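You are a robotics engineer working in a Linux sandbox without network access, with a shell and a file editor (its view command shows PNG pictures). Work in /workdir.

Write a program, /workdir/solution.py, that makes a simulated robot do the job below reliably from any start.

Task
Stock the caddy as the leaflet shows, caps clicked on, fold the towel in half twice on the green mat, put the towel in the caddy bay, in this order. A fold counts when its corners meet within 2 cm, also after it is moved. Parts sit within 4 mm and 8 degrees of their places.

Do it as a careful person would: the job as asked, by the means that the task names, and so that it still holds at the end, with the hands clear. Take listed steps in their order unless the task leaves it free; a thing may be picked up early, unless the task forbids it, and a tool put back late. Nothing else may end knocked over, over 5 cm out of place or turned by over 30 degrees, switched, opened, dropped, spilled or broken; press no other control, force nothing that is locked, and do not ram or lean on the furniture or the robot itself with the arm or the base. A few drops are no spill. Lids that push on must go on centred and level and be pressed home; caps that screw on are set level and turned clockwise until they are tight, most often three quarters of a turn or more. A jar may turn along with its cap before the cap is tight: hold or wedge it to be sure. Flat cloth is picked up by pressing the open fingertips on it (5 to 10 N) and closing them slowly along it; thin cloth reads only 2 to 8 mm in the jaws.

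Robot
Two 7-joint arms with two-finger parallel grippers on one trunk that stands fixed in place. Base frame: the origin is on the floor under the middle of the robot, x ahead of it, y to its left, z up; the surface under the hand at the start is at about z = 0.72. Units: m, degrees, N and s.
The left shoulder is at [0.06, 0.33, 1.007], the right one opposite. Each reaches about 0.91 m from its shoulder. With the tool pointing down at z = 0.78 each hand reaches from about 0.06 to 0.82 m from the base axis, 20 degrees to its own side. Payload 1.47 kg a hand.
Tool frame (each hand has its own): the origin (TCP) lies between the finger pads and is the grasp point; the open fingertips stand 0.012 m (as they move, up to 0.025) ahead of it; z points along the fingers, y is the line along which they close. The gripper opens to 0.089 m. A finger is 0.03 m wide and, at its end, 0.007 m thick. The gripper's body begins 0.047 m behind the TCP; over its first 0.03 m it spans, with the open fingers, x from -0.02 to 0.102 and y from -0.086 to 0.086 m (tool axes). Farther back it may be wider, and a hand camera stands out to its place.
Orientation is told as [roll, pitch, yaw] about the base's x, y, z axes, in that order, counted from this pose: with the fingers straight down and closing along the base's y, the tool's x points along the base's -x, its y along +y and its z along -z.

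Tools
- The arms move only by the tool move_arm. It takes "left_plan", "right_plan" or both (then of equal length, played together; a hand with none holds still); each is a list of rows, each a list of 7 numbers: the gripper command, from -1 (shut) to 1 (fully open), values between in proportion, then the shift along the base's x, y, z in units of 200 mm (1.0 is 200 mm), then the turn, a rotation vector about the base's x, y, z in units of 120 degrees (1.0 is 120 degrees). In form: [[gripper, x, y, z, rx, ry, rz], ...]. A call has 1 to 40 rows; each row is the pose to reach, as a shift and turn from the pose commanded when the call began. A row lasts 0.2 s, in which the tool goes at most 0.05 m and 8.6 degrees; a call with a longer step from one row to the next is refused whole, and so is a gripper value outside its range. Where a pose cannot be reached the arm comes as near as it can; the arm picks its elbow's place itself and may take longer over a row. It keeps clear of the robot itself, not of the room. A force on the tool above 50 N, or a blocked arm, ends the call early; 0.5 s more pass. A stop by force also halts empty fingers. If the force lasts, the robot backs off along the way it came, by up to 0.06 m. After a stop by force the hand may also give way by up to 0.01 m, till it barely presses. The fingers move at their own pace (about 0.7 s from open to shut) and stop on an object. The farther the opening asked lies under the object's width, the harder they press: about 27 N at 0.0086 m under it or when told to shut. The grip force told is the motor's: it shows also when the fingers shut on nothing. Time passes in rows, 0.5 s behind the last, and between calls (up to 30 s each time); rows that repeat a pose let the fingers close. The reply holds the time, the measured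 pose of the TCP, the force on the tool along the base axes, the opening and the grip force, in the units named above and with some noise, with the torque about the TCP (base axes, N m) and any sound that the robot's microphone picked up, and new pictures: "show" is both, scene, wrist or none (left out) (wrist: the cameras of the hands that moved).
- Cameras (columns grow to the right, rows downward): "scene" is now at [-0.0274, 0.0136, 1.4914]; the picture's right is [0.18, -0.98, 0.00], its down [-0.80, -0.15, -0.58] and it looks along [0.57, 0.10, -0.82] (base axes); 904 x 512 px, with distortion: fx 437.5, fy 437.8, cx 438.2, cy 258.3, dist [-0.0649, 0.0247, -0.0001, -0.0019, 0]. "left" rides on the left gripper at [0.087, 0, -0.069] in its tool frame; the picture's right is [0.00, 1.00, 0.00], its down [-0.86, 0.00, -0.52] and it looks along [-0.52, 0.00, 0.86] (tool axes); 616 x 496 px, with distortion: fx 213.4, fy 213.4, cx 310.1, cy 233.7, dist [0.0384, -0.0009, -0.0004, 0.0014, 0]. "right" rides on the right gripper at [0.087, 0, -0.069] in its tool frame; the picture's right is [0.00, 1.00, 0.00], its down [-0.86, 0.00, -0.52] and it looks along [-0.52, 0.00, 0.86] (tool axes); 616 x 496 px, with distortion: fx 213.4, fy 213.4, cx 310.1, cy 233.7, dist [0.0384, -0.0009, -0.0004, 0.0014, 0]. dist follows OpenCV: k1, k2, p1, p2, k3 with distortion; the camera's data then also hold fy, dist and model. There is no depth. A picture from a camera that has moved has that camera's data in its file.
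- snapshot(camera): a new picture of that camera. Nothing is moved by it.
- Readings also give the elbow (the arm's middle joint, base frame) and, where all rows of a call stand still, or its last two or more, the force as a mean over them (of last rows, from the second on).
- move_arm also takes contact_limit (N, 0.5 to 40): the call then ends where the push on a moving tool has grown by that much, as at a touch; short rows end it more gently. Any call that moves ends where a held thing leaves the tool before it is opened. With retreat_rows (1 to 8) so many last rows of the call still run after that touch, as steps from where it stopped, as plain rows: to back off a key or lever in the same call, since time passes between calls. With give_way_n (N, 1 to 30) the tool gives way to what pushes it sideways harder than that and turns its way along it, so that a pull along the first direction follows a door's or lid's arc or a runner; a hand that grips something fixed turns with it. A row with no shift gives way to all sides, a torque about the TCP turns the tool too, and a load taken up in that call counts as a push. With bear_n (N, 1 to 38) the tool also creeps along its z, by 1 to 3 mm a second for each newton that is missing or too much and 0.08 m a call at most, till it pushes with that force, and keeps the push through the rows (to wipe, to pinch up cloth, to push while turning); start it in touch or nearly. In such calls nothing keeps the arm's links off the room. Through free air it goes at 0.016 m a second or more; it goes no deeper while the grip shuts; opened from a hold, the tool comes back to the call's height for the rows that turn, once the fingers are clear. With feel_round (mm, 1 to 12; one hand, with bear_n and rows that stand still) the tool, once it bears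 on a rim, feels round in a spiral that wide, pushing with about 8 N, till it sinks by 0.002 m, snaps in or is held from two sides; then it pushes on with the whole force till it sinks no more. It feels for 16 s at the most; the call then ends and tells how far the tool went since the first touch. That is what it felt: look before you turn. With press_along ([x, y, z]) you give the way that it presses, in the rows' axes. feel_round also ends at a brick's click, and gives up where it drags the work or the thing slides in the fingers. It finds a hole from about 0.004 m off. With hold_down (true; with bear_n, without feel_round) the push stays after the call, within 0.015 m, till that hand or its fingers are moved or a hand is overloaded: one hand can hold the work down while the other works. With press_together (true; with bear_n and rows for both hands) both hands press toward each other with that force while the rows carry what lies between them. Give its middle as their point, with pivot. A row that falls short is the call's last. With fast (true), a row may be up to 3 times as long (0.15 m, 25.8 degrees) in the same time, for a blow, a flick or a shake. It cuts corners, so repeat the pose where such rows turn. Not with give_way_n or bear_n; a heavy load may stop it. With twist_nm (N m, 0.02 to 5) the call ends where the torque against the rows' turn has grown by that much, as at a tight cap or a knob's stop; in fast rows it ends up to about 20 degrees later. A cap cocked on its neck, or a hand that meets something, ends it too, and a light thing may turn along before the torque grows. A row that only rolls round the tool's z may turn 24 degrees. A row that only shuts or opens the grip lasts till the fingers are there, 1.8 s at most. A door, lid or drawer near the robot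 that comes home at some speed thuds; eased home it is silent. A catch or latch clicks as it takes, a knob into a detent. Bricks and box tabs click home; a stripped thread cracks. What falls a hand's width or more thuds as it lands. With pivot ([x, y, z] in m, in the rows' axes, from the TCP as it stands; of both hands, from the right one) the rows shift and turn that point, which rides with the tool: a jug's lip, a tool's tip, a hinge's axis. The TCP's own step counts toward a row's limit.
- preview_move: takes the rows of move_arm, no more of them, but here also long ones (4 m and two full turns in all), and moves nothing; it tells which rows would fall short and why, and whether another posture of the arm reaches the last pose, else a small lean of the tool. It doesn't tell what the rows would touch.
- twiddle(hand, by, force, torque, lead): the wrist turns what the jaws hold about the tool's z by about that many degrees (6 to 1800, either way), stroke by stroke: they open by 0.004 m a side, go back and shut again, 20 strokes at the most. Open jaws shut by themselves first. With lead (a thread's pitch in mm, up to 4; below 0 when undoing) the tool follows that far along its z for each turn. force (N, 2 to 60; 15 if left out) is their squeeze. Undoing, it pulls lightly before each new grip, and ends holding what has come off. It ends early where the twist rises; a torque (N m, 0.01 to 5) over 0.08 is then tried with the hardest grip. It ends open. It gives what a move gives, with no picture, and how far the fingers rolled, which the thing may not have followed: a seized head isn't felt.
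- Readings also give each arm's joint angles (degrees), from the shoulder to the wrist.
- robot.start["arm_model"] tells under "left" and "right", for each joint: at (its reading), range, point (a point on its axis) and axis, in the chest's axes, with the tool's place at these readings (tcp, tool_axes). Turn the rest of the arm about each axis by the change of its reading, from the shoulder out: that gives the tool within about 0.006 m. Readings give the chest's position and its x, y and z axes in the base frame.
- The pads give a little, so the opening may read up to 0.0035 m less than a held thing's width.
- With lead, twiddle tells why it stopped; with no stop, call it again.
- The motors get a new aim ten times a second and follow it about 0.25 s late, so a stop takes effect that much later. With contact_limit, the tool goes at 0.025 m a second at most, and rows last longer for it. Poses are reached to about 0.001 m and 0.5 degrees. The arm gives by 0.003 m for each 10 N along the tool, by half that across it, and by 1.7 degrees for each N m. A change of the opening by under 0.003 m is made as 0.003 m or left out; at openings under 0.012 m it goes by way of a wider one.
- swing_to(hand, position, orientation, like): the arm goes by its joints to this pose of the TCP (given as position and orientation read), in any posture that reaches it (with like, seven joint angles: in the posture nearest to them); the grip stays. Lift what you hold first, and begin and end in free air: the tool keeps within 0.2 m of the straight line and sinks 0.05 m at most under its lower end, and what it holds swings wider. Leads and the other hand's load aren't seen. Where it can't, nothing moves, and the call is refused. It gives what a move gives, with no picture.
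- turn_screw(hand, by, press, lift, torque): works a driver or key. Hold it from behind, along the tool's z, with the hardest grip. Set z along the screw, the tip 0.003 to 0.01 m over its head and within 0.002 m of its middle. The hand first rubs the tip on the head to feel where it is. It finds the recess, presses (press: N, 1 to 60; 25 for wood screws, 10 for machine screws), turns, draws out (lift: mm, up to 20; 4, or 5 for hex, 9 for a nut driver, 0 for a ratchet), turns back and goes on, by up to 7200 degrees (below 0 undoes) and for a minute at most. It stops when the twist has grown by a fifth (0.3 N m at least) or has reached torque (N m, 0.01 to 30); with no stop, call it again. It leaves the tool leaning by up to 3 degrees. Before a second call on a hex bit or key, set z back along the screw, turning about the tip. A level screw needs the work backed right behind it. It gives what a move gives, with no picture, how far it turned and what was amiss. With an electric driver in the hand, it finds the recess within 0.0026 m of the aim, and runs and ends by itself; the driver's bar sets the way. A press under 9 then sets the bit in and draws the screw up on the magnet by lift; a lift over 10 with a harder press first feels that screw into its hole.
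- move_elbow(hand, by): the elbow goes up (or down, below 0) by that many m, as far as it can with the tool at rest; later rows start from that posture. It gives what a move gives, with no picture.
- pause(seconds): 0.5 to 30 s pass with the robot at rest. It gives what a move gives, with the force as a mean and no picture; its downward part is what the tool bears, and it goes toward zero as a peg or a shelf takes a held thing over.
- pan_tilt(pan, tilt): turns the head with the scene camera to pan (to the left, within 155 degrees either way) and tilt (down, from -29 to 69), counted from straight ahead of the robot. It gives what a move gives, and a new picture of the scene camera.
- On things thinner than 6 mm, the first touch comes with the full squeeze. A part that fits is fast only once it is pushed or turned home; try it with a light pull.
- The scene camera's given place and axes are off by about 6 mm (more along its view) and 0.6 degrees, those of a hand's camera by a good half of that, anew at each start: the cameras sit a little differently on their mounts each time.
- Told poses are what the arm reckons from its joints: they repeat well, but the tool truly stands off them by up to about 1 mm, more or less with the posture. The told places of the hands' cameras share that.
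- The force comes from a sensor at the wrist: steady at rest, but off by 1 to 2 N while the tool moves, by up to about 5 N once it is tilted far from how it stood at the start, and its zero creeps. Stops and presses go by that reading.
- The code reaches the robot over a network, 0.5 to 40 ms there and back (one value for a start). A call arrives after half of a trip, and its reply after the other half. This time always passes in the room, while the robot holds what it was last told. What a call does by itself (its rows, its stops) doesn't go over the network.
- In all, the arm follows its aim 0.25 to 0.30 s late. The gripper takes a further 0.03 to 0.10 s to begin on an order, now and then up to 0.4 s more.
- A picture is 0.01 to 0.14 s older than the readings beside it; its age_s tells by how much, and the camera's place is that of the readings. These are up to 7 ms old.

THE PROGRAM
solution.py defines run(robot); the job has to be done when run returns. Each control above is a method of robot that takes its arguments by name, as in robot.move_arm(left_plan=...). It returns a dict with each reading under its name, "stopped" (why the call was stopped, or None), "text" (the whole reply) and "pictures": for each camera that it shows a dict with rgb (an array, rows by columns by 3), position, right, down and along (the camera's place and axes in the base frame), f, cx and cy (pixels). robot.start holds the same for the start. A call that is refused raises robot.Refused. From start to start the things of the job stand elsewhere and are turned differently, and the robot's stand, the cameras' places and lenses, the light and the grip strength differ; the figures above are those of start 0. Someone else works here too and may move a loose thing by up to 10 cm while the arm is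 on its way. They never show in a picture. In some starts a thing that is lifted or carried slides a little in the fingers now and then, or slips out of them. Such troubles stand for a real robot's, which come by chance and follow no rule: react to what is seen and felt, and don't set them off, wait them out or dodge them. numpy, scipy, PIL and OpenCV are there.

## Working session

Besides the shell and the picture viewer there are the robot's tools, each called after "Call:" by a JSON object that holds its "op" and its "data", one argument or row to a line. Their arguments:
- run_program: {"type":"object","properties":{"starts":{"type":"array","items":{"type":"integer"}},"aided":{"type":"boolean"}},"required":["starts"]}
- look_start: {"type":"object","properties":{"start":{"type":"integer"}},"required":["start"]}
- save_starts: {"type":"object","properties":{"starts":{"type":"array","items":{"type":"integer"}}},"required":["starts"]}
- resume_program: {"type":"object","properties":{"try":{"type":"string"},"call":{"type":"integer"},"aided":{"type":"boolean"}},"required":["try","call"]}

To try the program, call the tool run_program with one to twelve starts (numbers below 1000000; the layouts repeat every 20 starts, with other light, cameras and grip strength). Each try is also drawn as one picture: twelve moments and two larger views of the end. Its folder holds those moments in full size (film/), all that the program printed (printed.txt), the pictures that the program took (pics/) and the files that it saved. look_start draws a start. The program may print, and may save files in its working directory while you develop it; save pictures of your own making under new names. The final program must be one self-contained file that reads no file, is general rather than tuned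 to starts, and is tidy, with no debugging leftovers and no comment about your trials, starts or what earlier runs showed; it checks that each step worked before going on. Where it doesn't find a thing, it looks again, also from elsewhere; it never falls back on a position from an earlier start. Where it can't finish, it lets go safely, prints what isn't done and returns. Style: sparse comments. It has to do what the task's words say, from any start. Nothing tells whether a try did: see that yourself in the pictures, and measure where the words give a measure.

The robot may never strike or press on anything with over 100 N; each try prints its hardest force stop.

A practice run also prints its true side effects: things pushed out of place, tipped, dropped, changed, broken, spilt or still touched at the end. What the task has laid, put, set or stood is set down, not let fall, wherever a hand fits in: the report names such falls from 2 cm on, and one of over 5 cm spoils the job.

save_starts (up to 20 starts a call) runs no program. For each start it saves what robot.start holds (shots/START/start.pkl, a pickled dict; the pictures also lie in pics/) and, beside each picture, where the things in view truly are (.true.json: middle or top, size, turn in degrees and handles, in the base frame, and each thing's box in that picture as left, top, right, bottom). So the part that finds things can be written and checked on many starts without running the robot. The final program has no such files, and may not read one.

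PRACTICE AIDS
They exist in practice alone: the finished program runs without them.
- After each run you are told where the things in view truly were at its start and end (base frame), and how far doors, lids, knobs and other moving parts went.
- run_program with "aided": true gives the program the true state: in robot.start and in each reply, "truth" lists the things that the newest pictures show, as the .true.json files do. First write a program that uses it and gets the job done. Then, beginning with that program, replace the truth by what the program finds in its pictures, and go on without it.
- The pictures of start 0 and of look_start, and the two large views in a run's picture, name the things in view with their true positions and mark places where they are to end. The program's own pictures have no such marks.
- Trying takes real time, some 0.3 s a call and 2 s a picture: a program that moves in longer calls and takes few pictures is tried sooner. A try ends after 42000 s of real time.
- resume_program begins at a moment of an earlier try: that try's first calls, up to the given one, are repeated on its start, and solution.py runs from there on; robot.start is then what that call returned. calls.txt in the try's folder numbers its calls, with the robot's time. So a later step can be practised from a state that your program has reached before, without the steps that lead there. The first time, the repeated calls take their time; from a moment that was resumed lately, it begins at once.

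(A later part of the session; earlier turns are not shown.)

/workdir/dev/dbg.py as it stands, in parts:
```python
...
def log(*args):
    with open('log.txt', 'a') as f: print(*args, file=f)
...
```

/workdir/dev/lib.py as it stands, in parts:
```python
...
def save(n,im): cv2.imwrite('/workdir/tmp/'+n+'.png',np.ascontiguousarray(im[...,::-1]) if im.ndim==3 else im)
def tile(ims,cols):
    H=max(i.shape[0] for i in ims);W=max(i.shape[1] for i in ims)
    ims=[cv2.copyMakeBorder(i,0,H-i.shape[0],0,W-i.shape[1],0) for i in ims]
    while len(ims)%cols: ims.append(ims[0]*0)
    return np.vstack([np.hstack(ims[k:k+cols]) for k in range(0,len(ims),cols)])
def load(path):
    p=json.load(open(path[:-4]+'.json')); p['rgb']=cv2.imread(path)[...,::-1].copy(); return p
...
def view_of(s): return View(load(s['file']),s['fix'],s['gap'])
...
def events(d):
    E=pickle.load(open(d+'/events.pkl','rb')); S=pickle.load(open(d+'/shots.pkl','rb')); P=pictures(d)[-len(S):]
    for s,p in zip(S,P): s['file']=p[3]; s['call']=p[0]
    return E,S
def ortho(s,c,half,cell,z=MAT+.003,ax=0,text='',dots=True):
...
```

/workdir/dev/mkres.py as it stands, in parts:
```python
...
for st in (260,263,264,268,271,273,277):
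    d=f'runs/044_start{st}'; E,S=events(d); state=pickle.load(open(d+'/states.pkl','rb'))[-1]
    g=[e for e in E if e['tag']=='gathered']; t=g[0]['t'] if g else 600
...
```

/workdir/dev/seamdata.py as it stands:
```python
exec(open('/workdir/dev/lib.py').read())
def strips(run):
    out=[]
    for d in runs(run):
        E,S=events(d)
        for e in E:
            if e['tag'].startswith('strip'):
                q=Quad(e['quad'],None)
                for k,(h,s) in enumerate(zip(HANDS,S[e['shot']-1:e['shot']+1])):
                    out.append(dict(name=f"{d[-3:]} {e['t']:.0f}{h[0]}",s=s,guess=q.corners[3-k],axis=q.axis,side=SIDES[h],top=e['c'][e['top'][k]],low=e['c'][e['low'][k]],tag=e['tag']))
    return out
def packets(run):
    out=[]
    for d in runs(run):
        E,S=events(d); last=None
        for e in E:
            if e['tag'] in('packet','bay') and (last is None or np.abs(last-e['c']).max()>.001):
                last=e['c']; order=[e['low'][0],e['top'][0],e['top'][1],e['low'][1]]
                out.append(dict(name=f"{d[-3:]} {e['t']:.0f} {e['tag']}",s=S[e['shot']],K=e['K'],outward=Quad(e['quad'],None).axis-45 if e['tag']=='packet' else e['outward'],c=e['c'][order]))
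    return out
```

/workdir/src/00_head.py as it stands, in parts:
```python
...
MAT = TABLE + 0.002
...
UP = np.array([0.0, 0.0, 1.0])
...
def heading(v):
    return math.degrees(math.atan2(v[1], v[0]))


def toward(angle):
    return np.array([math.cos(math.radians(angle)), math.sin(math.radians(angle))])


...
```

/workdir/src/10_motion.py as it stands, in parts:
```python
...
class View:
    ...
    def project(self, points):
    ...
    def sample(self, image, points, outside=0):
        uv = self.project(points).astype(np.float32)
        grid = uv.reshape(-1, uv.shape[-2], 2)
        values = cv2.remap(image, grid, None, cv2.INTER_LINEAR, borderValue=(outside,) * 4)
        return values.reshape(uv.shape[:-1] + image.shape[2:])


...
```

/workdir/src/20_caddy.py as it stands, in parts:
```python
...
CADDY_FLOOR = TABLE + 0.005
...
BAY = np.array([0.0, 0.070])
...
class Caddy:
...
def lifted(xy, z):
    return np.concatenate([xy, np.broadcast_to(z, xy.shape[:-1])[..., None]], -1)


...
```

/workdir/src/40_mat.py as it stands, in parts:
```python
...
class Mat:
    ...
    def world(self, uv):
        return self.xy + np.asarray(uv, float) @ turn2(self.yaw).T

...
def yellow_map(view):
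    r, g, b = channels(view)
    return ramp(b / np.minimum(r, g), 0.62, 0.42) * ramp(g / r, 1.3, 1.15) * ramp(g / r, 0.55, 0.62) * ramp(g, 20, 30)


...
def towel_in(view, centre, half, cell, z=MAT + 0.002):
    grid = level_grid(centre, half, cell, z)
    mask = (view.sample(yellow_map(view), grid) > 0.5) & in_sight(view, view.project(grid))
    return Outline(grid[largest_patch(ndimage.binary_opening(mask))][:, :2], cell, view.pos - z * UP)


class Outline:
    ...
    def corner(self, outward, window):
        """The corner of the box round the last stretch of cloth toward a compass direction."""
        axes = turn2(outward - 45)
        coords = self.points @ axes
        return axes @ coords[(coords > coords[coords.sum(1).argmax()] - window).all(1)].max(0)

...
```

View /workdir/tmp/a.png

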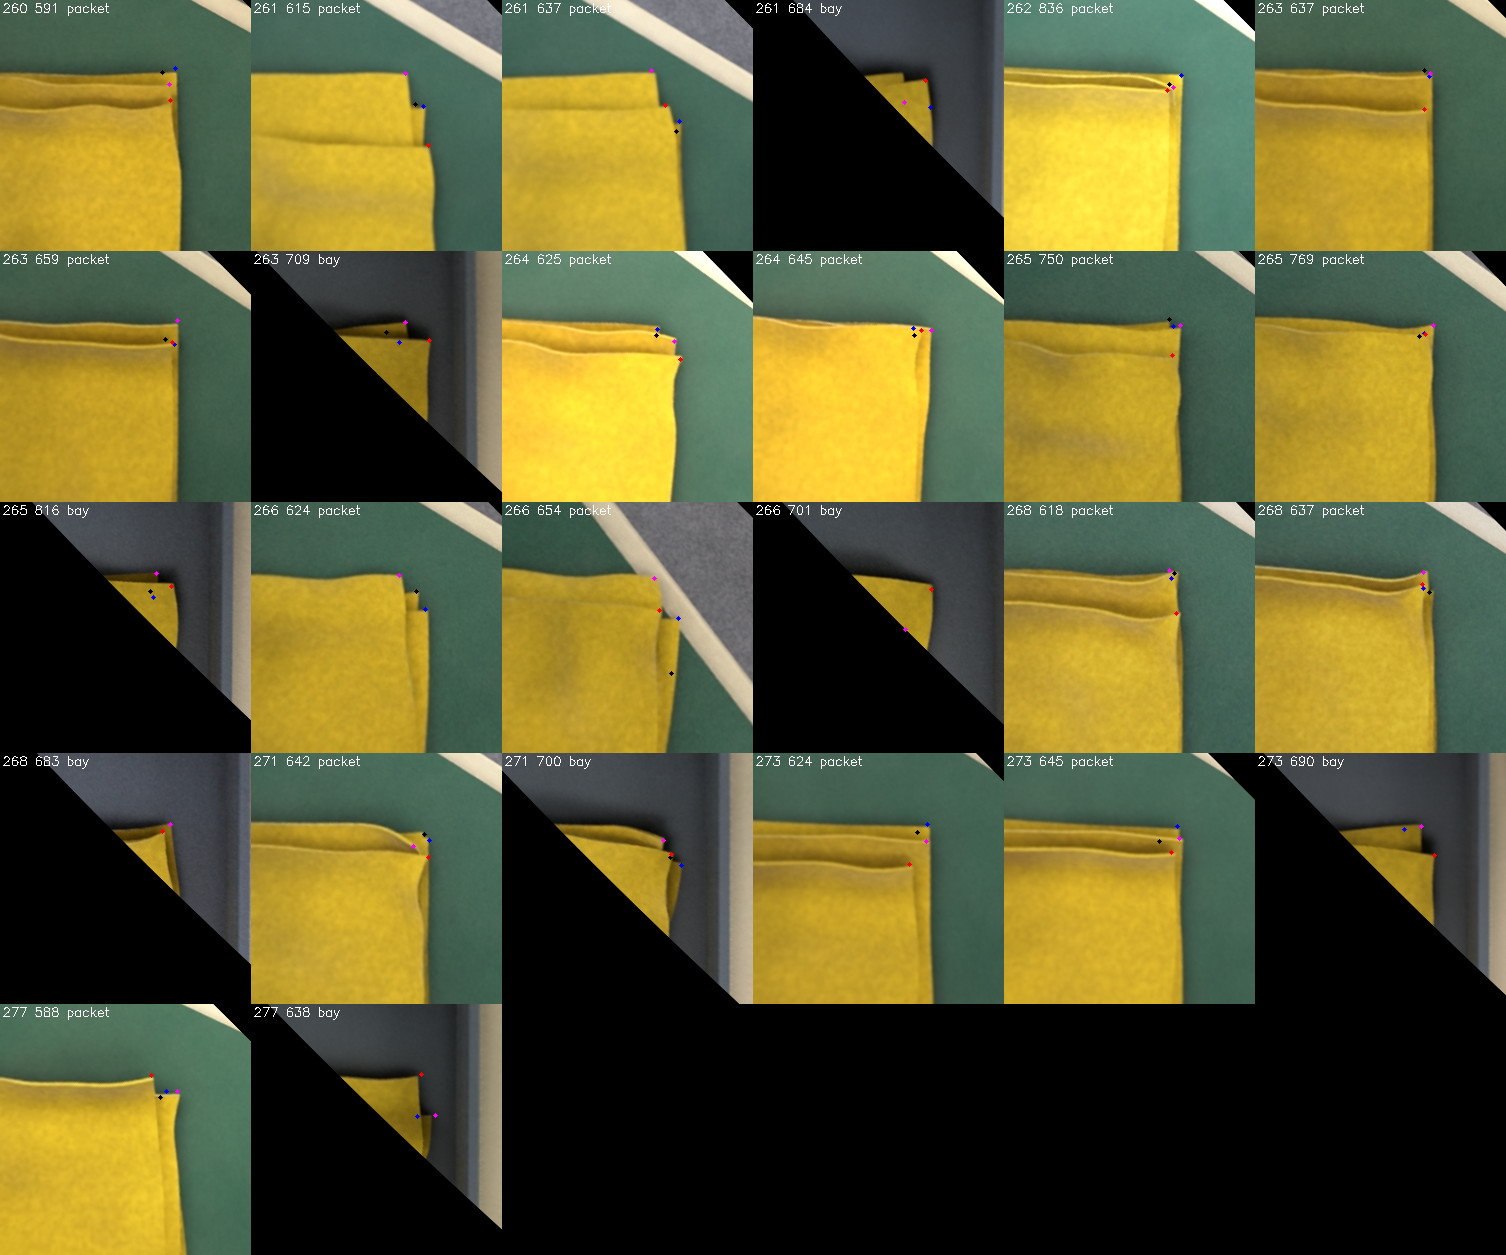

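```bash
cd /workdir/dev; cat > t51.py <<'E'
exec(open('/workdir/dev/seamdata.py').read())
def steps(view, corner, outward, along, z=MAT+.003, span=(0.012,0.045), a=2,b=1, mode=0):
    grey = np.log(view.rgb[..., :2].astype(np.float32).mean(2) + 6); yellow = yellow_map(view)
    depths, runs = np.arange(-0.012, 0.046, 0.0005), np.arange(*span, 0.0007)
    table = []
    slopes = np.arange(-0.3, 0.31, 0.02)
    for slope in slopes:
        grid = lifted(corner - (depths[:, None] + slope * runs)[..., None] * toward(outward) + runs[:, None] * toward(along), z)
        shade, inside = view.sample(grey, grid), ndimage.minimum_filter1d(view.sample(yellow, grid) > 0.5, 7, axis=0)
        if mode==0: step = np.roll(shade, -a, 0) - np.roll(shade, b, 0)
        else: step = np.roll(shade, -a, 0) - np.roll(shade, b, 0) - 0.25*(np.roll(shade, -a*3, 0) - np.roll(shade, b*3, 0))*np.roll(inside,5,0)
        table.append((np.clip(step, -0.1, 0.1) * inside).mean(1))
    return depths, slopes, np.array(table)
if __name__=='__main__':
  rows=[]
  for x in strips('044'):
    if x['tag']!='strip': continue
    v=view_of(x['s']); o=x['axis']-90; e=x['axis']+(0 if x['side']>0 else 180)
    c=towel_in(v,x['guess'],.07,.001).corner(heading(toward(o)+toward(e)),.045)
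    s=x['name']
    for out,al in ((o,e+180),(e,o+180)):
        D,SL,T=steps(v,c,out,al)
        i,j=np.unravel_index(T.argmax(),T.shape)
        s+=' | true top %3.0f low %3.0f found %3.0f sl %5.2f str %3.0f'%(1000*(c-x['top'][:2])@toward(out),1000*(c-x['low'][:2])@toward(out),1000*D[j],SL[i],1000*T.max())
    print(s)
E
python3 t51.py
```

```text
260 520l | true top   2 low   7 found   8 sl  0.18 str  15 | true top   0 low   1 found   2 sl  0.04 str  37
260 520r | true top   4 low   3 found   6 sl -0.08 str  44 | true top   2 low   3 found   3 sl -0.02 str  91
261 536l | true top  -1 low   1 found   2 sl  0.02 str  39 | true top   9 low   0 found  11 sl -0.12 str  89
261 536r | true top  36 low   4 found  33 sl -0.18 str  77 | true top   1 low  14 found  15 sl  0.08 str  33
261 547l | true top   0 low   3 found   8 sl -0.10 str  12 | true top   2 low   0 found   3 sl -0.04 str  48
261 547r | true top   9 low   5 found   6 sl -0.08 str  47 | true top   3 low   6 found   0 sl  0.06 str  55
262 766l | true top   2 low   5 found -12 sl  0.30 str  16 | true top   1 low   6 found  31 sl  0.30 str  10
262 766r | true top   1 low   7 found  21 sl  0.10 str   9 | true top   4 low  -0 found   4 sl -0.02 str 100
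263 554l | true top   1 low   9 found   2 sl  0.14 str  13 | true top  10 low  -1 found  10 sl -0.06 str  83
263 554r | true top  26 low   1 found  23 sl -0.22 str 100 | true top  -0 low   7 found   8 sl  0.16 str  24
263 565l | true top   3 low   4 found   4 sl -0.06 str  32 | true top   1 low  -1 found   3 sl  0.00 str  91
263 565r | true top   1 low   5 found  18 sl  0.18 str  20 | true top   1 low   1 found   0 sl  0.06 str  47
264 539l | true top   3 low   4 found -12 sl  0.30 str  15 | true top   4 low   7 found   7 sl -0.12 str  10
264 539r | true top   6 low  33 found   5 sl -0.06 str  24 | true top   2 low   3 found   3 sl  0.00 str  61
264 550l | true top   2 low   3 found   5 sl -0.06 str  32 | true top   4 low   6 found   1 sl  0.02 str  16
264 550r | true top  27 low   3 found  26 sl -0.20 str 100 | true top  -0 low  -0 found   2 sl  0.04 str  60
264 560l | true top   2 low   3 found -12 sl  0.30 str  17 | true top   3 low   5 found   1 sl  0.04 str  19
264 560r | true top   5 low   1 found   4 sl -0.04 str  77 | true top  -0 low   1 found   1 sl  0.10 str  66
265 669l | true top   2 low   9 found  19 sl -0.30 str  26 | true top   6 low  -1 found   4 sl  0.04 str  68
265 669r | true top   1 low   4 found   3 sl -0.02 str  20 | true top   3 low   4 found   1 sl  0.14 str  87
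265 679l | true top   2 low   4 found   9 sl -0.20 str  55 | true top   5 low  -1 found   3 sl  0.04 str  52
265 679r | true top   2 low   2 found   3 sl -0.02 str  73 | true top   4 low   2 found   5 sl  0.14 str  82
266 544l | true top  10 low   2 found   9 sl -0.06 str  99 | true top  -0 low   8 found   5 sl -0.06 str  25
266 544r | true top   6 low   9 found  42 sl  0.24 str  18 | true top   8 low   1 found   9 sl  0.06 str  97
266 555l | true top   4 low   1 found   6 sl -0.10 str  51 | true top  -0 low   4 found   1 sl  0.04 str  31
266 555r | true top   7 low   5 found  19 sl  0.16 str  25 | true top   4 low   1 found   2 sl  0.12 str  98
268 543l | true top   3 low   3 found   5 sl -0.08 str  43 | true top   1 low   2 found   9 sl  0.08 str  16
268 543r | true top   1 low   4 found  22 sl  0.10 str  18 | true top   1 low   2 found  37 sl -0.30 str  18
271 554l | true top  12 low   2 found  11 sl -0.06 str  98 | true top   2 low   8 found   1 sl  0.02 str  16
271 554r | true top   0 low   1 found   3 sl -0.02 str  39 | true top  11 low   1 found   8 sl -0.02 str  99
271 564l | true top   4 low   1 found   4 sl -0.04 str  29 | true top   1 low   2 found   2 sl  0.04 str  35
271 564r | true top   2 low   2 found   5 sl -0.06 str  90 | true top   7 low  -1 found   3 sl  0.00 str  85
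271 574l | true top   1 low   2 found -12 sl  0.30 str  17 | true top   4 low   1 found   3 sl -0.02 str  96
271 574r | true top   2 low   2 found   5 sl -0.06 str  93 | true top   7 low  -0 found   3 sl  0.00 str  84
273 549l | true top   3 low   5 found -12 sl  0.30 str  12 | true top   0 low  12 found   0 sl  0.08 str  30
273 549r | true top   1 low  15 found  20 sl  0.10 str  20 | true top   9 low   1 found   8 sl  0.04 str  94
273 560l | true top   2 low   5 found   4 sl -0.04 str  16 | true top   0 low   3 found   2 sl  0.00 str  32
273 560r | true top   1 low   6 found  20 sl  0.16 str  20 | true top   3 low  -0 found   3 sl  0.02 str 100
277 519l | true top   2 low   4 found -12 sl  0.30 str  17 | true top   0 low   2 found  10 sl  0.06 str  16
277 519r | true top   2 low   5 found  21 sl  0.10 str  17 | true top   5 low   2 found   6 sl  0.02 str  99
```

```bash
cd /workdir; for d in runs/044_start*; do grep -B3 -A2 -E '!!.*(force|Force)' $d/log.txt | cut -c1-420 | sed "s/^/${d: -3} /"; done | head -40; grep -h press runs/044_start26[0345]/log.txt | cut -c1-150 | head -40
```

```text
262    smoothed 698.2 [267, 282, 336, 340, 427, 444] z [1, 1, 1, 1] [0.0696, 0.0696]
262    press 706.0 {'left': (np.float64(-2.4), [-0.2, 0.2, 3.9]), 'right': (np.float64(-3.3), [-1.3, -0.5, 5.2])}
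262    smoothed 706.9 [268, 282, 340, 342, 428, 448] z [0, 1, 1, 1] [0.0597, 0.0597]
262    !! 710.8 ['stopped in row 5 (left hand): the force on the tool passed its limit at 70 N (the readings are from after the stop); the commanded pose is now the measured one'] [[-12, 9, -1, 150, 1, 21, -75], [57, 39, 3, 100, -3, 41, 32]]
262    press 710.8 {'left': (np.float64(1.5), [0.7, 0.4, 0.8]), 'right': (np.float64(0.3), [-0.7, -0.9, 1.4])}
262    smoothed 711.9 [271, 282, 340, 342, 430, 448] z [0, 1, 1, 1] [0.0, 0.0]
266    quad [[0.455, 0.228], [0.529, 0.105], [0.68, 0.197], [0.601, 0.325]] sides [0.144 0.177 0.151 0.175] skew 0.005 gaps [0.009 0.004 0.    0.011] filled 1.060
266    packet 623.7 [9, 9, 17, 176, 180, 181] z [24, 1, 4, 1] [0.0299, 0.0]
266    GROOM [[-7, -4], [6, 7], [-146, 102]]
266    !! 634.8 ['stopped in row 15 (right hand): the force on the tool passed its limit at 50 N (the readings are from after the stop); the commanded pose is now the measured one'] [[4, 34, 9, 109, -8, 37, 49], [20, 44, 31, 109, -125, 28, 121]]
266    press 634.8 {'left': (np.float64(-3.5), [0.7, 1.0, 0.1]), 'right': (np.float64(-3.4), [0.2, 0.8, 1.5])}
266 MISSED 642.3 the towel is not where it was
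271    smoothed 488.6 [268, 292, 337, 338, 436, 440] z [12, 1, 1, 1] [0.0698, 0.0701]
271    press 496.6 {'left': (np.float64(-2.6), [-0.9, 0.7, 6.2]), 'right': (np.float64(-2.4), [-0.3, -0.2, 4.4])}
271    smoothed 497.7 [269, 292, 341, 344, 439, 447] z [6, 1, 1, 1] [0.0601, 0.0595]
271    !! 501.3 ['stopped in row 4 (left hand): the force on the tool passed its limit at 71 N (the readings are from after the stop); the commanded pose is now the measured one'] [[-43, 10, 34, 151, -17, 21, -53], [60, 33, -3, 111, 3, 37, 25]]
271    press 501.3 {'left': (np.float64(1.0), [-0.3, 0.1, 1.1]), 'right': (np.float64(1.2), [-0.2, -0.3, 1.1])}
271    smoothed 502.6 [270, 292, 342, 344, 440, 447] z [6, 1, 1, 1] [0.0, 0.0]
277    smoothed 449.1 [262, 285, 341, 344, 429, 447] z [-1, 4, 3, 3] [0.0695, 0.0695]
277    press 455.8 {'left': (np.float64(-1.9), [-2.7, 1.0, 7.1]), 'right': (np.float64(-2.6), [-0.4, -1.2, 5.0])}
277    smoothed 456.9 [258, 291, 342, 349, 431, 450] z [-1, 2, 1, 4] [0.0597, 0.0604]
277    !! 460.8 ['stopped in row 5 (left hand): the force on the tool passed its limit at 99 N (the readings are from after the stop); the commanded pose is now the measured one'] [[-28, 11, 35, 150, -18, 22, -37], [73, 23, -21, 130, 17, 29, 8]]
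277    press 460.8 {'left': (np.float64(1.7), [0.1, -0.5, 1.1]), 'right': (np.float64(1.1), [0.2, -0.1, 1.0])}
277    smoothed 462.0 [258, 291, 342, 349, 431, 450] z [-1, 2, 1, 4] [0.0, 0.0]
   press 444.7 {'left': (np.float64(-4.7), [-1.7, -0.2, 4.8]), 'right': (np.float64(-5.0), [-0.2, -0.4, 3.1])}
   press 453.7 {'left': (np.float64(-2.4), [-0.8, -1.4, 4.0]), 'right': (np.float64(-2.8), [-0.8, -2.0, 5.8])}
   press 460.3 {'left': (np.float64(0.9), [-3.3, 0.3, 8.9]), 'right': (np.float64(0.4), [-1.9, -5.0, 7.7])}
   press 524.9 {'left': (np.float64(1.5), [-3.4, -1.9, 11.2]), 'right': (np.float64(1.3), [-2.9, -3.1, 10.0])}
   press 576.8 {'left': (np.float64(-1.4), [-6.5, -1.2, 17.4]), 'right': (np.float64(-2.4), [-1.9, -8.1, 18.1])}
   press 478.5 {'left': (np.float64(-4.8), [-1.4, 0.6, 5.7]), 'right': (np.float64(-4.7), [-0.8, -0.8, 3.3])}
   press 486.8 {'left': (np.float64(-2.1), [-1.8, 1.9, 6.0]), 'right': (np.float64(-2.7), [-0.6, -1.7, 3.4])}
   press 492.7 {'left': (np.float64(1.4), [0.3, -0.3, 1.6]), 'right': (np.float64(0.6), [-1.9, -2.4, 5.9])}
   press 562.1 {'left': (np.float64(1.6), [0.8, 2.3, 5.1]), 'right': (np.float64(0.7), [-2.9, -2.5, 4.8])}
   press 570.5 {'left': (np.float64(1.5), [-2.9, 0.7, 10.0]), 'right': (np.float64(0.9), [-4.0, -3.0, 10.1])}
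   press 622.6 {'left': (np.float64(-1.5), [-6.9, -0.6, 18.3]), 'right': (np.float64(-2.6), [-5.0, -8.2, 19.2])}
   press 650.2 {'left': (np.float64(0.9), [1.1, -2.0, 4.1]), 'right': (np.float64(-1.2), [-0.1, -2.2, 4.4])}
   press 697.4 {'left': (np.float64(-6.4), [-1.6, 1.4, 9.2]), 'right': (np.float64(-8.5), [-2.4, -0.7, 8.8])}
   press 470.4 {'left': (np.float64(-5.2), [-1.4, -0.1, 4.7]), 'right': (np.float64(-4.9), [-0.9, 0.2, 3.5])}
   press 478.3 {'left': (np.float64(-2.6), [-1.2, -0.1, 5.0]), 'right': (np.float64(-2.5), [-1.4, -0.6, 5.3])}
   press 484.2 {'left': (np.float64(0.7), [-3.4, -0.8, 8.7]), 'right': (np.float64(1.0), [-1.2, -1.2, 6.5])}
   press 547.3 {'left': (np.float64(0.5), [1.5, -0.8, 4.1]), 'right': (np.float64(0.8), [2.2, 1.4, 5.7])}
   press 557.5 {'left': (np.float64(0.4), [-2.7, 0.6, 4.8]), 'right': (np.float64(1.0), [-2.7, -0.3, 5.0])}
   press 565.7 {'left': (np.float64(1.0), [-5.0, -1.3, 11.8]), 'right': (np.float64(1.7), [-3.4, -1.3, 10.2])}
   press 610.6 {'left': (np.float64(-2.1), [-7.3, -1.4, 18.7]), 'right': (np.float64(-4.3), [-4.1, -9.1, 17.3])}
   press 637.2 {'left': (np.float64(0.1), [1.8, -1.2, 4.8]), 'right': (np.float64(-0.8), [1.3, 0.2, 4.4])}
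   press 685.8 {'left': (np.float64(-9.0), [-2.3, 0.4, 7.8]), 'right': (np.float64(-8.3), [-1.4, 0.6, 7.7])}
   press 454.8 {'left': (np.float64(-3.7), [-0.2, 0.6, 2.8]), 'right': (np.float64(-0.4), [-0.1, 0.4, 1.6])}
   press 462.2 {'left': (np.float64(-2.5), [-0.5, 0.9, 3.8]), 'right': (np.float64(-2.0), [-1.5, -1.1, 3.7])}
   press 467.9 {'left': (np.float64(0.9), [-3.1, 0.9, 7.0]), 'right': (np.float64(2.1), [-2.8, -3.2, 8.1])}
   press 601.2 {'left': (np.float64(-4.6), [0.4, 0.2, 2.6]), 'right': (np.float64(-4.8), [-0.9, -1.9, 3.5])}
   press 608.7 {'left': (np.float64(-2.5), [-0.9, 0.4, 5.0]), 'right': (np.float64(-2.1), [-0.6, -0.7, 4.4])}
   press 614.5 {'left': (np.float64(0.8), [-4.7, -1.1, 12.7]), 'right': (np.float64(1.2), [-2.6, -2.7, 7.2])}
   press 676.0 {'left': (np.float64(1.3), [1.7, 0.1, 4.5]), 'right': (np.float64(0.6), [0.2, -1.5, 5.7])}
   press 684.0 {'left': (np.float64(1.6), [-3.8, -0.5, 10.2]), 'right': (np.float64(1.0), [-3.9, -3.0, 10.1])}
   press 734.8 {'left': (np.float64(-1.5), [-6.8, -0.8, 18.2]), 'right': (np.float64(-1.3), [-4.5, -7.4, 18.2])}
   press 762.1 {'left': (np.float64(0.6), [1.2, -2.5, 5.1]), 'right': (np.float64(0.0), [0.2, -2.3, 5.4])}
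   press 804.9 {'left': (np.float64(-6.0), [-0.9, 1.2, 7.7]), 'right': (np.float64(-8.2), [-2.1, -0.8, 8.0])}
```

```bash
cd /workdir; grep -n -A12 'def probe' dev/e43.py old/60_towel_v8.py old/60_towel_v9.py dev/e37.py | cut -c1-220 | head -60; grep -h -i -B1 'probe' runs/043_start*/log.txt | cut -c1-200 | head -40
```

```text
dev/e43.py:84:def probes(T, hand, guess, outward):
dev/e43.py-85-    nose = outward - 180 * (outward > 105)
dev/e43.py-86-    (K,) = T.sight({hand: (guess, outward, nose)})
dev/e43.py-87-    mark(T, 'before probes', hand, K=K, outward=outward)
dev/e43.py-88-    spots = [(45, 45), (13, 13), (8, 8)] + [(-10, -10)] * (outward < 105)
dev/e43.py-89-    z = []
dev/e43.py-90-    for spot in spots:
dev/e43.py-91-        point = K - turn2(outward - 45) @ spot / 1000
dev/e43.py-92-        pos, rot = T.hands.pose(hand, *over(point + 0.0136 * toward(nose), 0.006, nose, PITCH))
dev/e43.py-93-        roomy = room_for(pos + np.vstack(hand_points(0)) @ tool_axes(rot).T, T.bodies, T.caddy) > 0.002
dev/e43.py-94-        z.append((1000 * (T.feel(hand, point, nose) - MAT), T.arms.force(hand)[2]) if roomy else (np.nan, np.nan))
dev/e43.py-95-    T.go({hand: [(T.hands.tip(hand) + 0.05 * UP,)]})
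dev/e43.py-96-    log('   probes', np.round(z, 2).tolist())
--
dev/e37.py:4:def probe(T, point, nose, tag, force=4, hand='left'):
dev/e37.py-5-    a = T.arms
dev/e37.py-6-    T.go({hand: [over(point, 0.03, nose, 0)]}, gap=0)
dev/e37.py-7-    T.go({hand: [over(point, 0.009, nose, 0)]}, step=0.012)
dev/e37.py-8-    f0 = a.force(hand)[2]
dev/e37.py-9-    a.play({hand: [(*a.aim[hand], 0)] * 10}, bear_n=force, press_along=[0, 0, -1])
dev/e37.py-10-    pos, rot = a.pose(hand)
dev/e37.py-11-    log('  probe', tag, 'z %.1f' % (1000 * ((pos - rot.apply(UP) * TIP)[2] - MAT)), 'F', a.force(hand), 'f0', f0, 'tilt %.1f' % math.degrees(np.linalg.norm(split(rot)[0])), 't', a.reply['time_s'])
dev/e37.py-12-    T.hands.go({hand: [over(point, 0.03, nose, 0)]})
dev/e37.py-13-def stroke(T, middle, line, span, form, way, wide=0.075, roll=5):
dev/e37.py-14-    a = T.arms
dev/e37.py-15-    T.both([pair(middle, h, line, span, form, roll) for h in (0.05, 0.011)], gap=0.012, step=0.02)
dev/e37.py-16-    press = {'bear_n': 6, 'press_along': [0, 0, -1]}
   quad [[0.361, 0.361], [0.424, 0.221], [0.594, 0.314], [0.52, 0.449]] sides [0.153 0.195 0.154 0.181] skew 0.010 gaps [0.017 0.01  0.006 0.005] filled 1.031
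   before probes 908.3 [19, 34, 40, 159, 179, 179] [0.0299, 0.0]
   probes [[2.44, 10.3], [1.84, 10.2], [1.35, 6.7], [-1.95, 0.7]]
   probes 918.2 [13, 33, 34, 160, 173, 179] [0.0, 0.0]
--
   quad [[0.398, 0.331], [0.482, 0.212], [0.631, 0.309], [0.543, 0.419]] sides [0.146 0.178 0.14  0.17 ] skew 0.019 gaps [0.007 0.004 0.002 0.001] filled 1.060
   before probes 828.8 [7, 14, 20, 26, 28, 29] [0.0299, 0.0]
   probes [[2.24, 11.8], [2.95, 12.0], [2.95, 9.9], [-0.55, 4.8]]
   probes 839.0 [4, 13, 13, 26, 26, 29] [0.0, 0.0]
--
   laid 871.0 [13, 16, 18, 30, 30, 41] [0.0075, 0.0065]
   before probes 883.9 [14, 17, 17, 30, 30, 40] [0.0296, 0.0296]
   probes [[6.23, 5.4], [5.12, 5.8], [3.63, 3.5]]
   probes 892.0 [15, 15, 17, 28, 31, 42] [0.0, 0.0296]
--
   quad [[0.347, 0.195], [0.42, 0.062], [0.583, 0.134], [0.509, 0.262]] sides [0.152 0.178 0.148 0.175] skew 0.025 gaps [0.02  0.003 0.003 0.001] filled 1.025
   before probes 668.7 [8, 12, 14, 16, 26, 27] [0.03, 0.0]
   probes [[2.24, 12.2], [2.04, 10.4], [1.42, 8.7], [-0.45, 5.7]]
   probes 678.8 [5, 12, 14, 15, 27, 27] [0.0, 0.0]
--
   released 715.0 [4, 19, 19, 19, 21, 21] [0.0452, 0.0444]
   before probes 729.9 [3, 13, 14, 18, 18, 21] [0.03, 0.0]
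   probes [[5.74, 5.5], [5.23, 5.5], [nan, nan]]
   probes 736.5 [3, 13, 14, 17, 17, 21] [0.0, 0.0]
```

```bash
cd /workdir/dev; cat > t52.py <<'E'
exec(open('/workdir/dev/lib.py').read())
ims=[]
for d in runs(sys.argv[1]):
    E,S=events(d); st=pickle.load(open(d+'/states.pkl','rb'))[-1]; cad=Caddy(*st['caddy'])
    if not any(e['tag']=='laid' for e in E): continue
    s=S[-1]
    ims.append(ortho(s,cad.world(BAY),.14,.001,z=CADDY_FLOOR+.004,text=d[-3:]+' '+s['camera']))
for d in runs(sys.argv[1]):
    E,S=events(d)
    for e in E:
        if e['tag']=='hang':
            s=S[e['shot']]; v=view_of(s); m=np.mean(e['tips'],0)-.07*UP; u=v.project(m).astype(int)
            im=cv2.resize(v.rgb[max(0,u[1]-70):u[1]+70,u[0]-70:u[0]+70],None,fx=2,fy=2); cv2.putText(im,d[-3:],(2,12),0,.42,(255,255,255),1); ims.append(im)
save('a',tile(ims,5))
E
python3 t52.py 044
```

```text
(no output)
```

View /workdir/tmp/a.png

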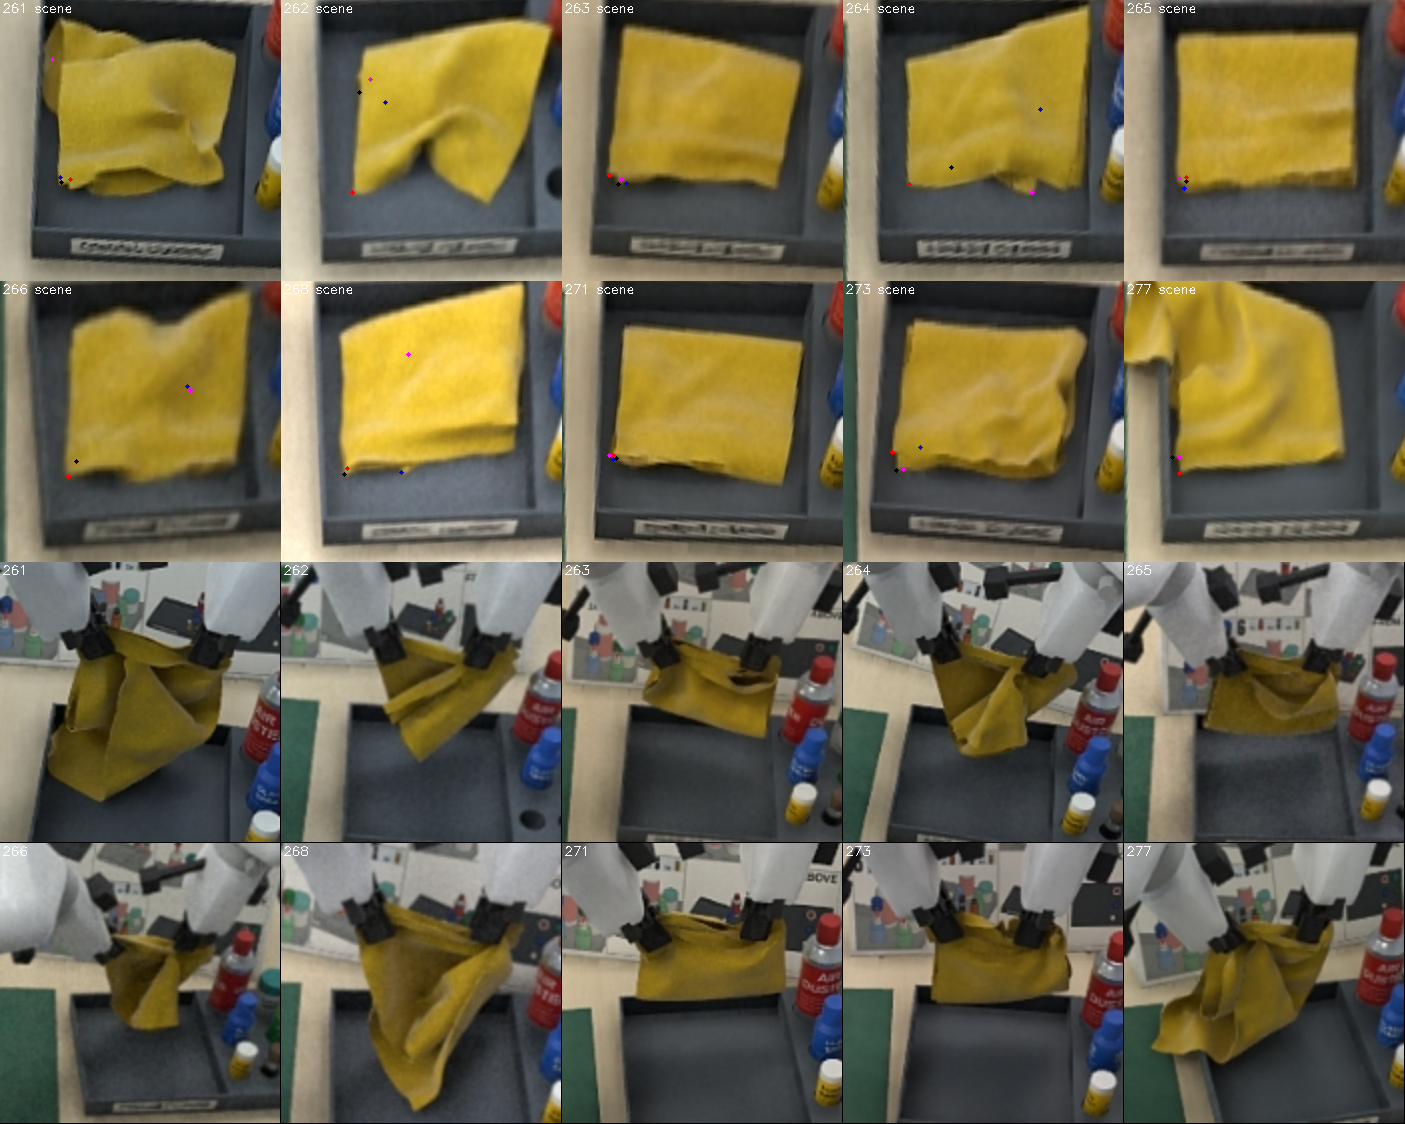

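```bash
cd /workdir; grep -n -i -A3 'swab' runs/044_start262/log.txt | cut -c1-200 | sed -n 1,24p; cat dev/harness.py | head -90; cat dev/mock4.py
```

```text
5: found swab tube [-1.5 -1.3 0.0 tilt 0] [0. 0. 1.] 1.0
6-plan pot pitch 0 foot [0.    0.    0.063] -165 -165 [ 0.72  -0.307  0.725] [0. 0. 1.]
7-  seen [0.3 0.5 0.0 tilt 0] 0.43 0.63 44.8
8-  seen [0.3 0.3 0.0 tilt 0] 0.43 0.62 45.6
--
69:plan swab tube pitch 15 foot [-0.015  0.     0.069] -270 -255 [ 0.575 -0.229  0.725] [0. 0. 1.]
70-  ## MOVED brush [0.384, -0.356, 0.76] -> [0.578, -0.276, 0.765] tilt 0 yaw -135.0 -135.0 between 267.1 286.0
71-  seen [-1.5 0.3 0.0 tilt 0] 0.26 0.15 286.0
72:MISSED the swab tube is not where it was
73: found swab tube [-1.3 -1.7 0.0 tilt 0] [0. 0. 1.] 0.9
74:plan swab tube pitch 15 foot [-0.015  0.     0.069] -270 -255 [ 0.575 -0.229  0.725] [0. 0. 1.]
75-  seen [-1.5 -0.1 0.0 tilt 0] 0.29 0.2 300.9
76:MISSED the swab tube is not where it was
77: found swab tube [-1.3 -1.5 0.0 tilt 0] [0. 0. 1.] 0.92
78:plan swab tube pitch 15 foot [-0.015  0.     0.069] -270 -255 [ 0.575 -0.229  0.725] [0. 0. 1.]
79-  seen [-1.5 0.1 0.0 tilt 0] 0.26 0.15 315.9
80:MISSED the swab tube is not where it was
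81: found swab tube [-1.1 -1.5 0.0 tilt 0] [0. 0. 1.] 0.89
82:plan swab tube pitch 15 foot [-0.015  0.     0.069] -270 -255 [ 0.575 -0.229  0.725] [0. 0. 1.]
83-  seen [-1.3 0.1 0.0 tilt 0] 0.25 0.16 331.1
84:MISSED the swab tube is not where it was
85: found swab tube [-1.5 -1.7 0.0 tilt 0] [0. 0. 1.] 0.9
86:plan swab tube pitch 15 foot [-0.015  0.     0.069] -270 -255 [ 0.575 -0.229  0.725] [0. 0. 1.]
87-  seen [-1.3 -0.1 0.0 tilt 0] 0.28 0.22 346.3
# kinematic clearances of the towel steps in all layouts: harness.py [NAME=value ...] [layouts]
import sys; sys.path.insert(0,'/workdir/dev')
exec(open('/workdir/dev/lib.py').read())
from scipy.spatial import cKDTree
exec(open('/workdir/dev/e44.py').read().split('T0 = {}')[0])
for n in 'log corners spread_of folded brief rec mark'.split(): globals()[n]=lambda *a,**k: None
nearest=lambda p:''
import time
args=[a for a in sys.argv[1:] if '=' not in a]
for a in sys.argv[1:]:
    if '=' in a: exec(a)
L=pickle.load(open('/workdir/tmp/layouts.pkl','rb'))
S=pickle.load(open('/workdir/shots/0/start.pkl','rb'))
class Robot:
    class Refused(Exception): pass
    def __init__(s): s.start=S; s.r=dict(S,stopped=None,time_s=0); s.rows=[]; s.taut=None
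    def state(s): return {h:(np.array(s.r[h+'_position']),Rot.from_euler('xyz',s.r[h+'_orientation'],degrees=True),s.r[h+'_opening']) for h in HANDS}
    def snapshot(s,camera): return {'pictures':{camera:S['pictures'][camera]}}
    def swing_to(s,hand,position,orientation,like=None):
        s.r=dict(s.r,text=''); s.r[hand+'_position']=position; s.r[hand+'_orientation']=orientation; s.rows.append(s.state()); s.r['time_s']+=3; return s.r
    def move_arm(s,**kw):
        s0=s.state(); n=max(len(kw.get(h+'_plan',[])) for h in HANDS); s.r=dict(s.r,text='',stopped=None); s.r['time_s']+=0.5+0.2*n
        for h in HANDS:
            if h+'_plan' in kw:
                P=np.array(kw[h+'_plan']); assert 1<=len(P)<=40 and np.abs(P[:,0]).max()<=1
                Q=np.vstack([np.zeros(7),P]); assert np.linalg.norm(np.diff(Q[:,1:4],axis=0),axis=1).max()<=0.25001
                R=Rot.from_rotvec(np.radians(Q[:,4:]*120)); assert np.degrees((R[1:]*R[:-1].inv()).magnitude()).max()<=8.6
        for i in range(n):
            for h in HANDS:
                if h+'_plan' in kw:
                    p=np.array(kw[h+'_plan'][i])
                    s.r[h+'_position']=(s0[h][0]+p[1:4]*0.2).tolist()
                    s.r[h+'_orientation']=(Rot.from_rotvec(np.radians(p[4:]*120))*s0[h][1]).as_euler('xyz',degrees=True).tolist()
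                    s.r[h+'_opening']=max(0.003,(p[0]+1)/2*0.089)
            if i%2==0 or i==n-1: s.rows.append(s.state())
            if 'contact_limit' in kw and 'left_plan' in kw and 'right_plan' in kw and s.taut:
                st=s.state(); tips=[st[h][0]-st[h][1].apply(UP)*TIP for h in HANDS]
                if np.linalg.norm(tips[0]-tips[1])>s.taut[0]: s.taut.pop(0); s.r['stopped']='x'; break
        return s.r
def rect(c,size,yaw):
    g=level_grid((0,0),np.array(size)/2,0.002,0)[...,:2].reshape(-1,2)
    return Outline(np.array(c)+g@turn2(yaw).T,0.002,np.array([0,0,.77]))
def wedge(tip,nose):
    return rect(tip+0.05*2**.5*toward(nose),(.1,.1),nose+45)
WHERE={}
def judge(A,rows,bodies,caddy):
    WHERE.clear()
    worst=dict(hand=1,arm=1,part=1,caddy=1,j7=0,j4=180,ik=0,j6=0,tiltl=0,tiltr=0)
    for st in rows:
        sk,cl={},{}
        for h,(pos,rot,gap) in st.items():
            j=A.chain[h].posture(pos,rot,0,bent=10)
            cl[h]=pos+np.vstack(hand_points(gap))@tool_axes(rot).T
            worst['tilt'+h[0]]=max(worst['tilt'+h[0]],math.degrees(np.linalg.norm(split(rot)[0])))
            if j is None: worst['ik']+=1; WHERE['ik']=h[0]+str(((pos-at(m.xy,MAT))*100).round().astype(int).tolist()); continue
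            p=A.chain[h].forward(np.radians(j))[2]; pts=[p[0],p[3],p[4],p[6],pos+rot.apply(UP)*0.12]
            sk[h]=np.vstack([np.linspace(a,b,10) for a,b in zip(pts,pts[1:])])
            worst['j7']=max(worst['j7'],abs(j[6])); worst['j4']=min(worst['j4'],j[3]); worst['j6']=max(worst['j6'],abs(j[5]-40))
            full=cl[h]; tip=pos-rot.apply(UP)*TIP-at(m.xy,MAT); tag=h[0]+str((tip*100).round().astype(int).tolist()).replace(' ','')
            v=min(*(body_distance(full,b).min() for b in bodies),*(body_distance(sk[h][:31],b).min()-0.06 for b in bodies))
            if v<worst['part']: worst['part']=v; WHERE['part']=tag
            uv=caddy.local(full[:,:2]); outside=np.linalg.norm(np.maximum(np.abs(uv)-CADDY_HALF,0),axis=-1); inside=np.clip((BAY_HALF-np.abs(uv-BAY)).min(-1),0,1)
            v=np.hypot(outside+inside,np.maximum(full[:,2]-CADDY_TOP,0)).min()
            if v<worst['caddy']: worst['caddy']=v; WHERE['caddy']=tag
        v=cKDTree(cl['left']).query(cl['right'])[0].min()
        if v<worst['hand']: worst['hand']=v; WHERE['hand']=tag
        if len(sk)==2: worst['arm']=min(worst['arm'],cKDTree(sk['left']).query(sk['right'])[0].min())
    return worst
def show(k,name,w,t):
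    print(f"{k:2d} {name:7s} t{t:3.0f}",' '.join(f"{n} {v*1000:4.0f}" for n,v in w.items() if n in('hand','arm','part','caddy')),' '.join(f"{n} {v:3.0f}" for n,v in w.items() if n not in('hand','arm','part','caddy')),*(f'{n}@{v}' for n,v in WHERE.items() if n=='ik' or w[n]<0.03))
STEPS=globals().get('STEPS','open,once,align,twice,carry').split(',')
for k in [int(a) for a in args] or (0,2,6,9,10,14,17):
    r=Robot(); A=Arms(r); H=Hands(A); caddy=Caddy(*L[k]['caddy'])
    s=Stocker.__new__(Stocker); s.caddy,s.bodies=caddy,{}
    for n in ORDER: s.bodies[n]=s.seat(n)
    bodies=list(s.bodies.values())
    T=Towel(A,H,caddy,bodies); m=T.mat=Mat(*L[k]['mat'],0,.46,.40); T.unmoved=lambda o:None
    for h in HANDS: H.park(h)
    T.half,T.short,T.force,T.top,T.low=.1795,.052,5,[0,1],[2,3]
    def towel_in(view,centre,half,cell,z=0):
        if half==0.045: return wedge(centre,LAST)
        if half==0.07:
            o=rect(centre,(.05,.05),0); o.corner=lambda outward,w:centre; return o
        if half==0.04: return rect(FLAT,(.36,.3),SPREAD)
        return QUEUE.pop(0)()
    def scoop(hand,tip,skew=0):
        globals()['LAST']=tip[1]; Towel.scoop(T,hand,tip,skew)
    T.scoop=scoop
    def apex():
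        c=(H.tip('right')[:2]+H.tip('left')[:2])/2+.21*toward(DIAGONAL+90)
# crash test of the towel loop in solution.py with the kinematic robot and synthetic outlines
import sys,os,pickle,numpy as np
src=open('/workdir/dev/harness.py').read()
os.makedirs('/workdir/tmp/mock',exist_ok=True); os.chdir('/workdir/tmp/mock'); open('log.txt','w')
exec(compile(open('/workdir/solution.py').read(),'solution.py','exec'))
S=pickle.load(open('/workdir/shots/2/start.pkl','rb')); L=pickle.load(open('/workdir/tmp/layouts.pkl','rb')); k=int(sys.argv[1])
exec(src[src.index('class Robot'):src.index('WHERE={}')])
class R(Robot):
    def snapshot(s,camera): return {'pictures':{camera:S['pictures'][camera]},'truth':[dict(name='towel',own_corners=[[.5,.4,.723],[.5,.41,.724],[.51,.4,.725],[.5,.4,.73]],lies_open=.3,top_z=.74)]}
r=R(); A=Arms(r); H=Hands(A); caddy=Caddy(*L[k]['caddy'])
for h in HANDS: H.park(h)
T=Towel(A,H,caddy,stocked(caddy)); m=Mat(*L[k]['mat'],0,.46,.40); T.unmoved=lambda o:None
def survey(): T.mat=m
T.survey=survey; FLAT=[0]
def outline():
    A.look('scene'); sc=m.world([-.06,.005])
    if T.folds in (1,1.5): FLAT[0]=0; r.taut=[]; return rect(sc,(.3,.18),CREASE)
    r.taut=[.43,.25]
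    if T.folds==2: return rect(sc+.075*toward(CREASE),(.15,.18),CREASE)
    if T.folds==3: return rect(caddy.world(BAY),(.15,.18),0)
    if FLAT[0]: r.taut=[.26]; return rect(m.world([-.165,.045])+.15*toward(SPREAD),(.36,.3),SPREAD)
    return rect(m.xy,(.2,.2),30)
T.outline=outline
def towel_in(view,centre,half,cell,z=0):
    if half==0.045: return wedge(centre,LAST)
    if half==0.07:
        o=rect(centre,(.05,.05),0); o.corner=lambda outward,w:centre; return o
    if half==0.04: return rect(m.world([-.165,.045])+.15*toward(SPREAD),(.36,.3),SPREAD)
    if half==0.25: return wedge(m.world([-.225,-.2])+.1*toward(42),42)
    FLAT[0]=1; c=(H.tip('right')[:2]+H.tip('left')[:2])/2+.21*toward(DIAGONAL+90)
    return Outline(np.vstack([wedge(c+s*.04*toward(DIAGONAL),DIAGONAL-90-5*s).points for s in (-1,1)]),.002,np.array([0,0,.77]))
def scoop(hand,tip,skew=0):
    globals()['LAST']=tip[1]; Towel.scoop(T,hand,tip,skew)
T.scoop=scoop; seam=lambda *a: np.random.rand()
try: T.stow()
except Failed as e: print('FAILED',e)
print(r.r['time_s']); print(''.join(l[:120].rstrip()+'\n' for l in open('log.txt') if l.startswith(('STEP','MISS','  CARRY','   probes','   !!'))))
```

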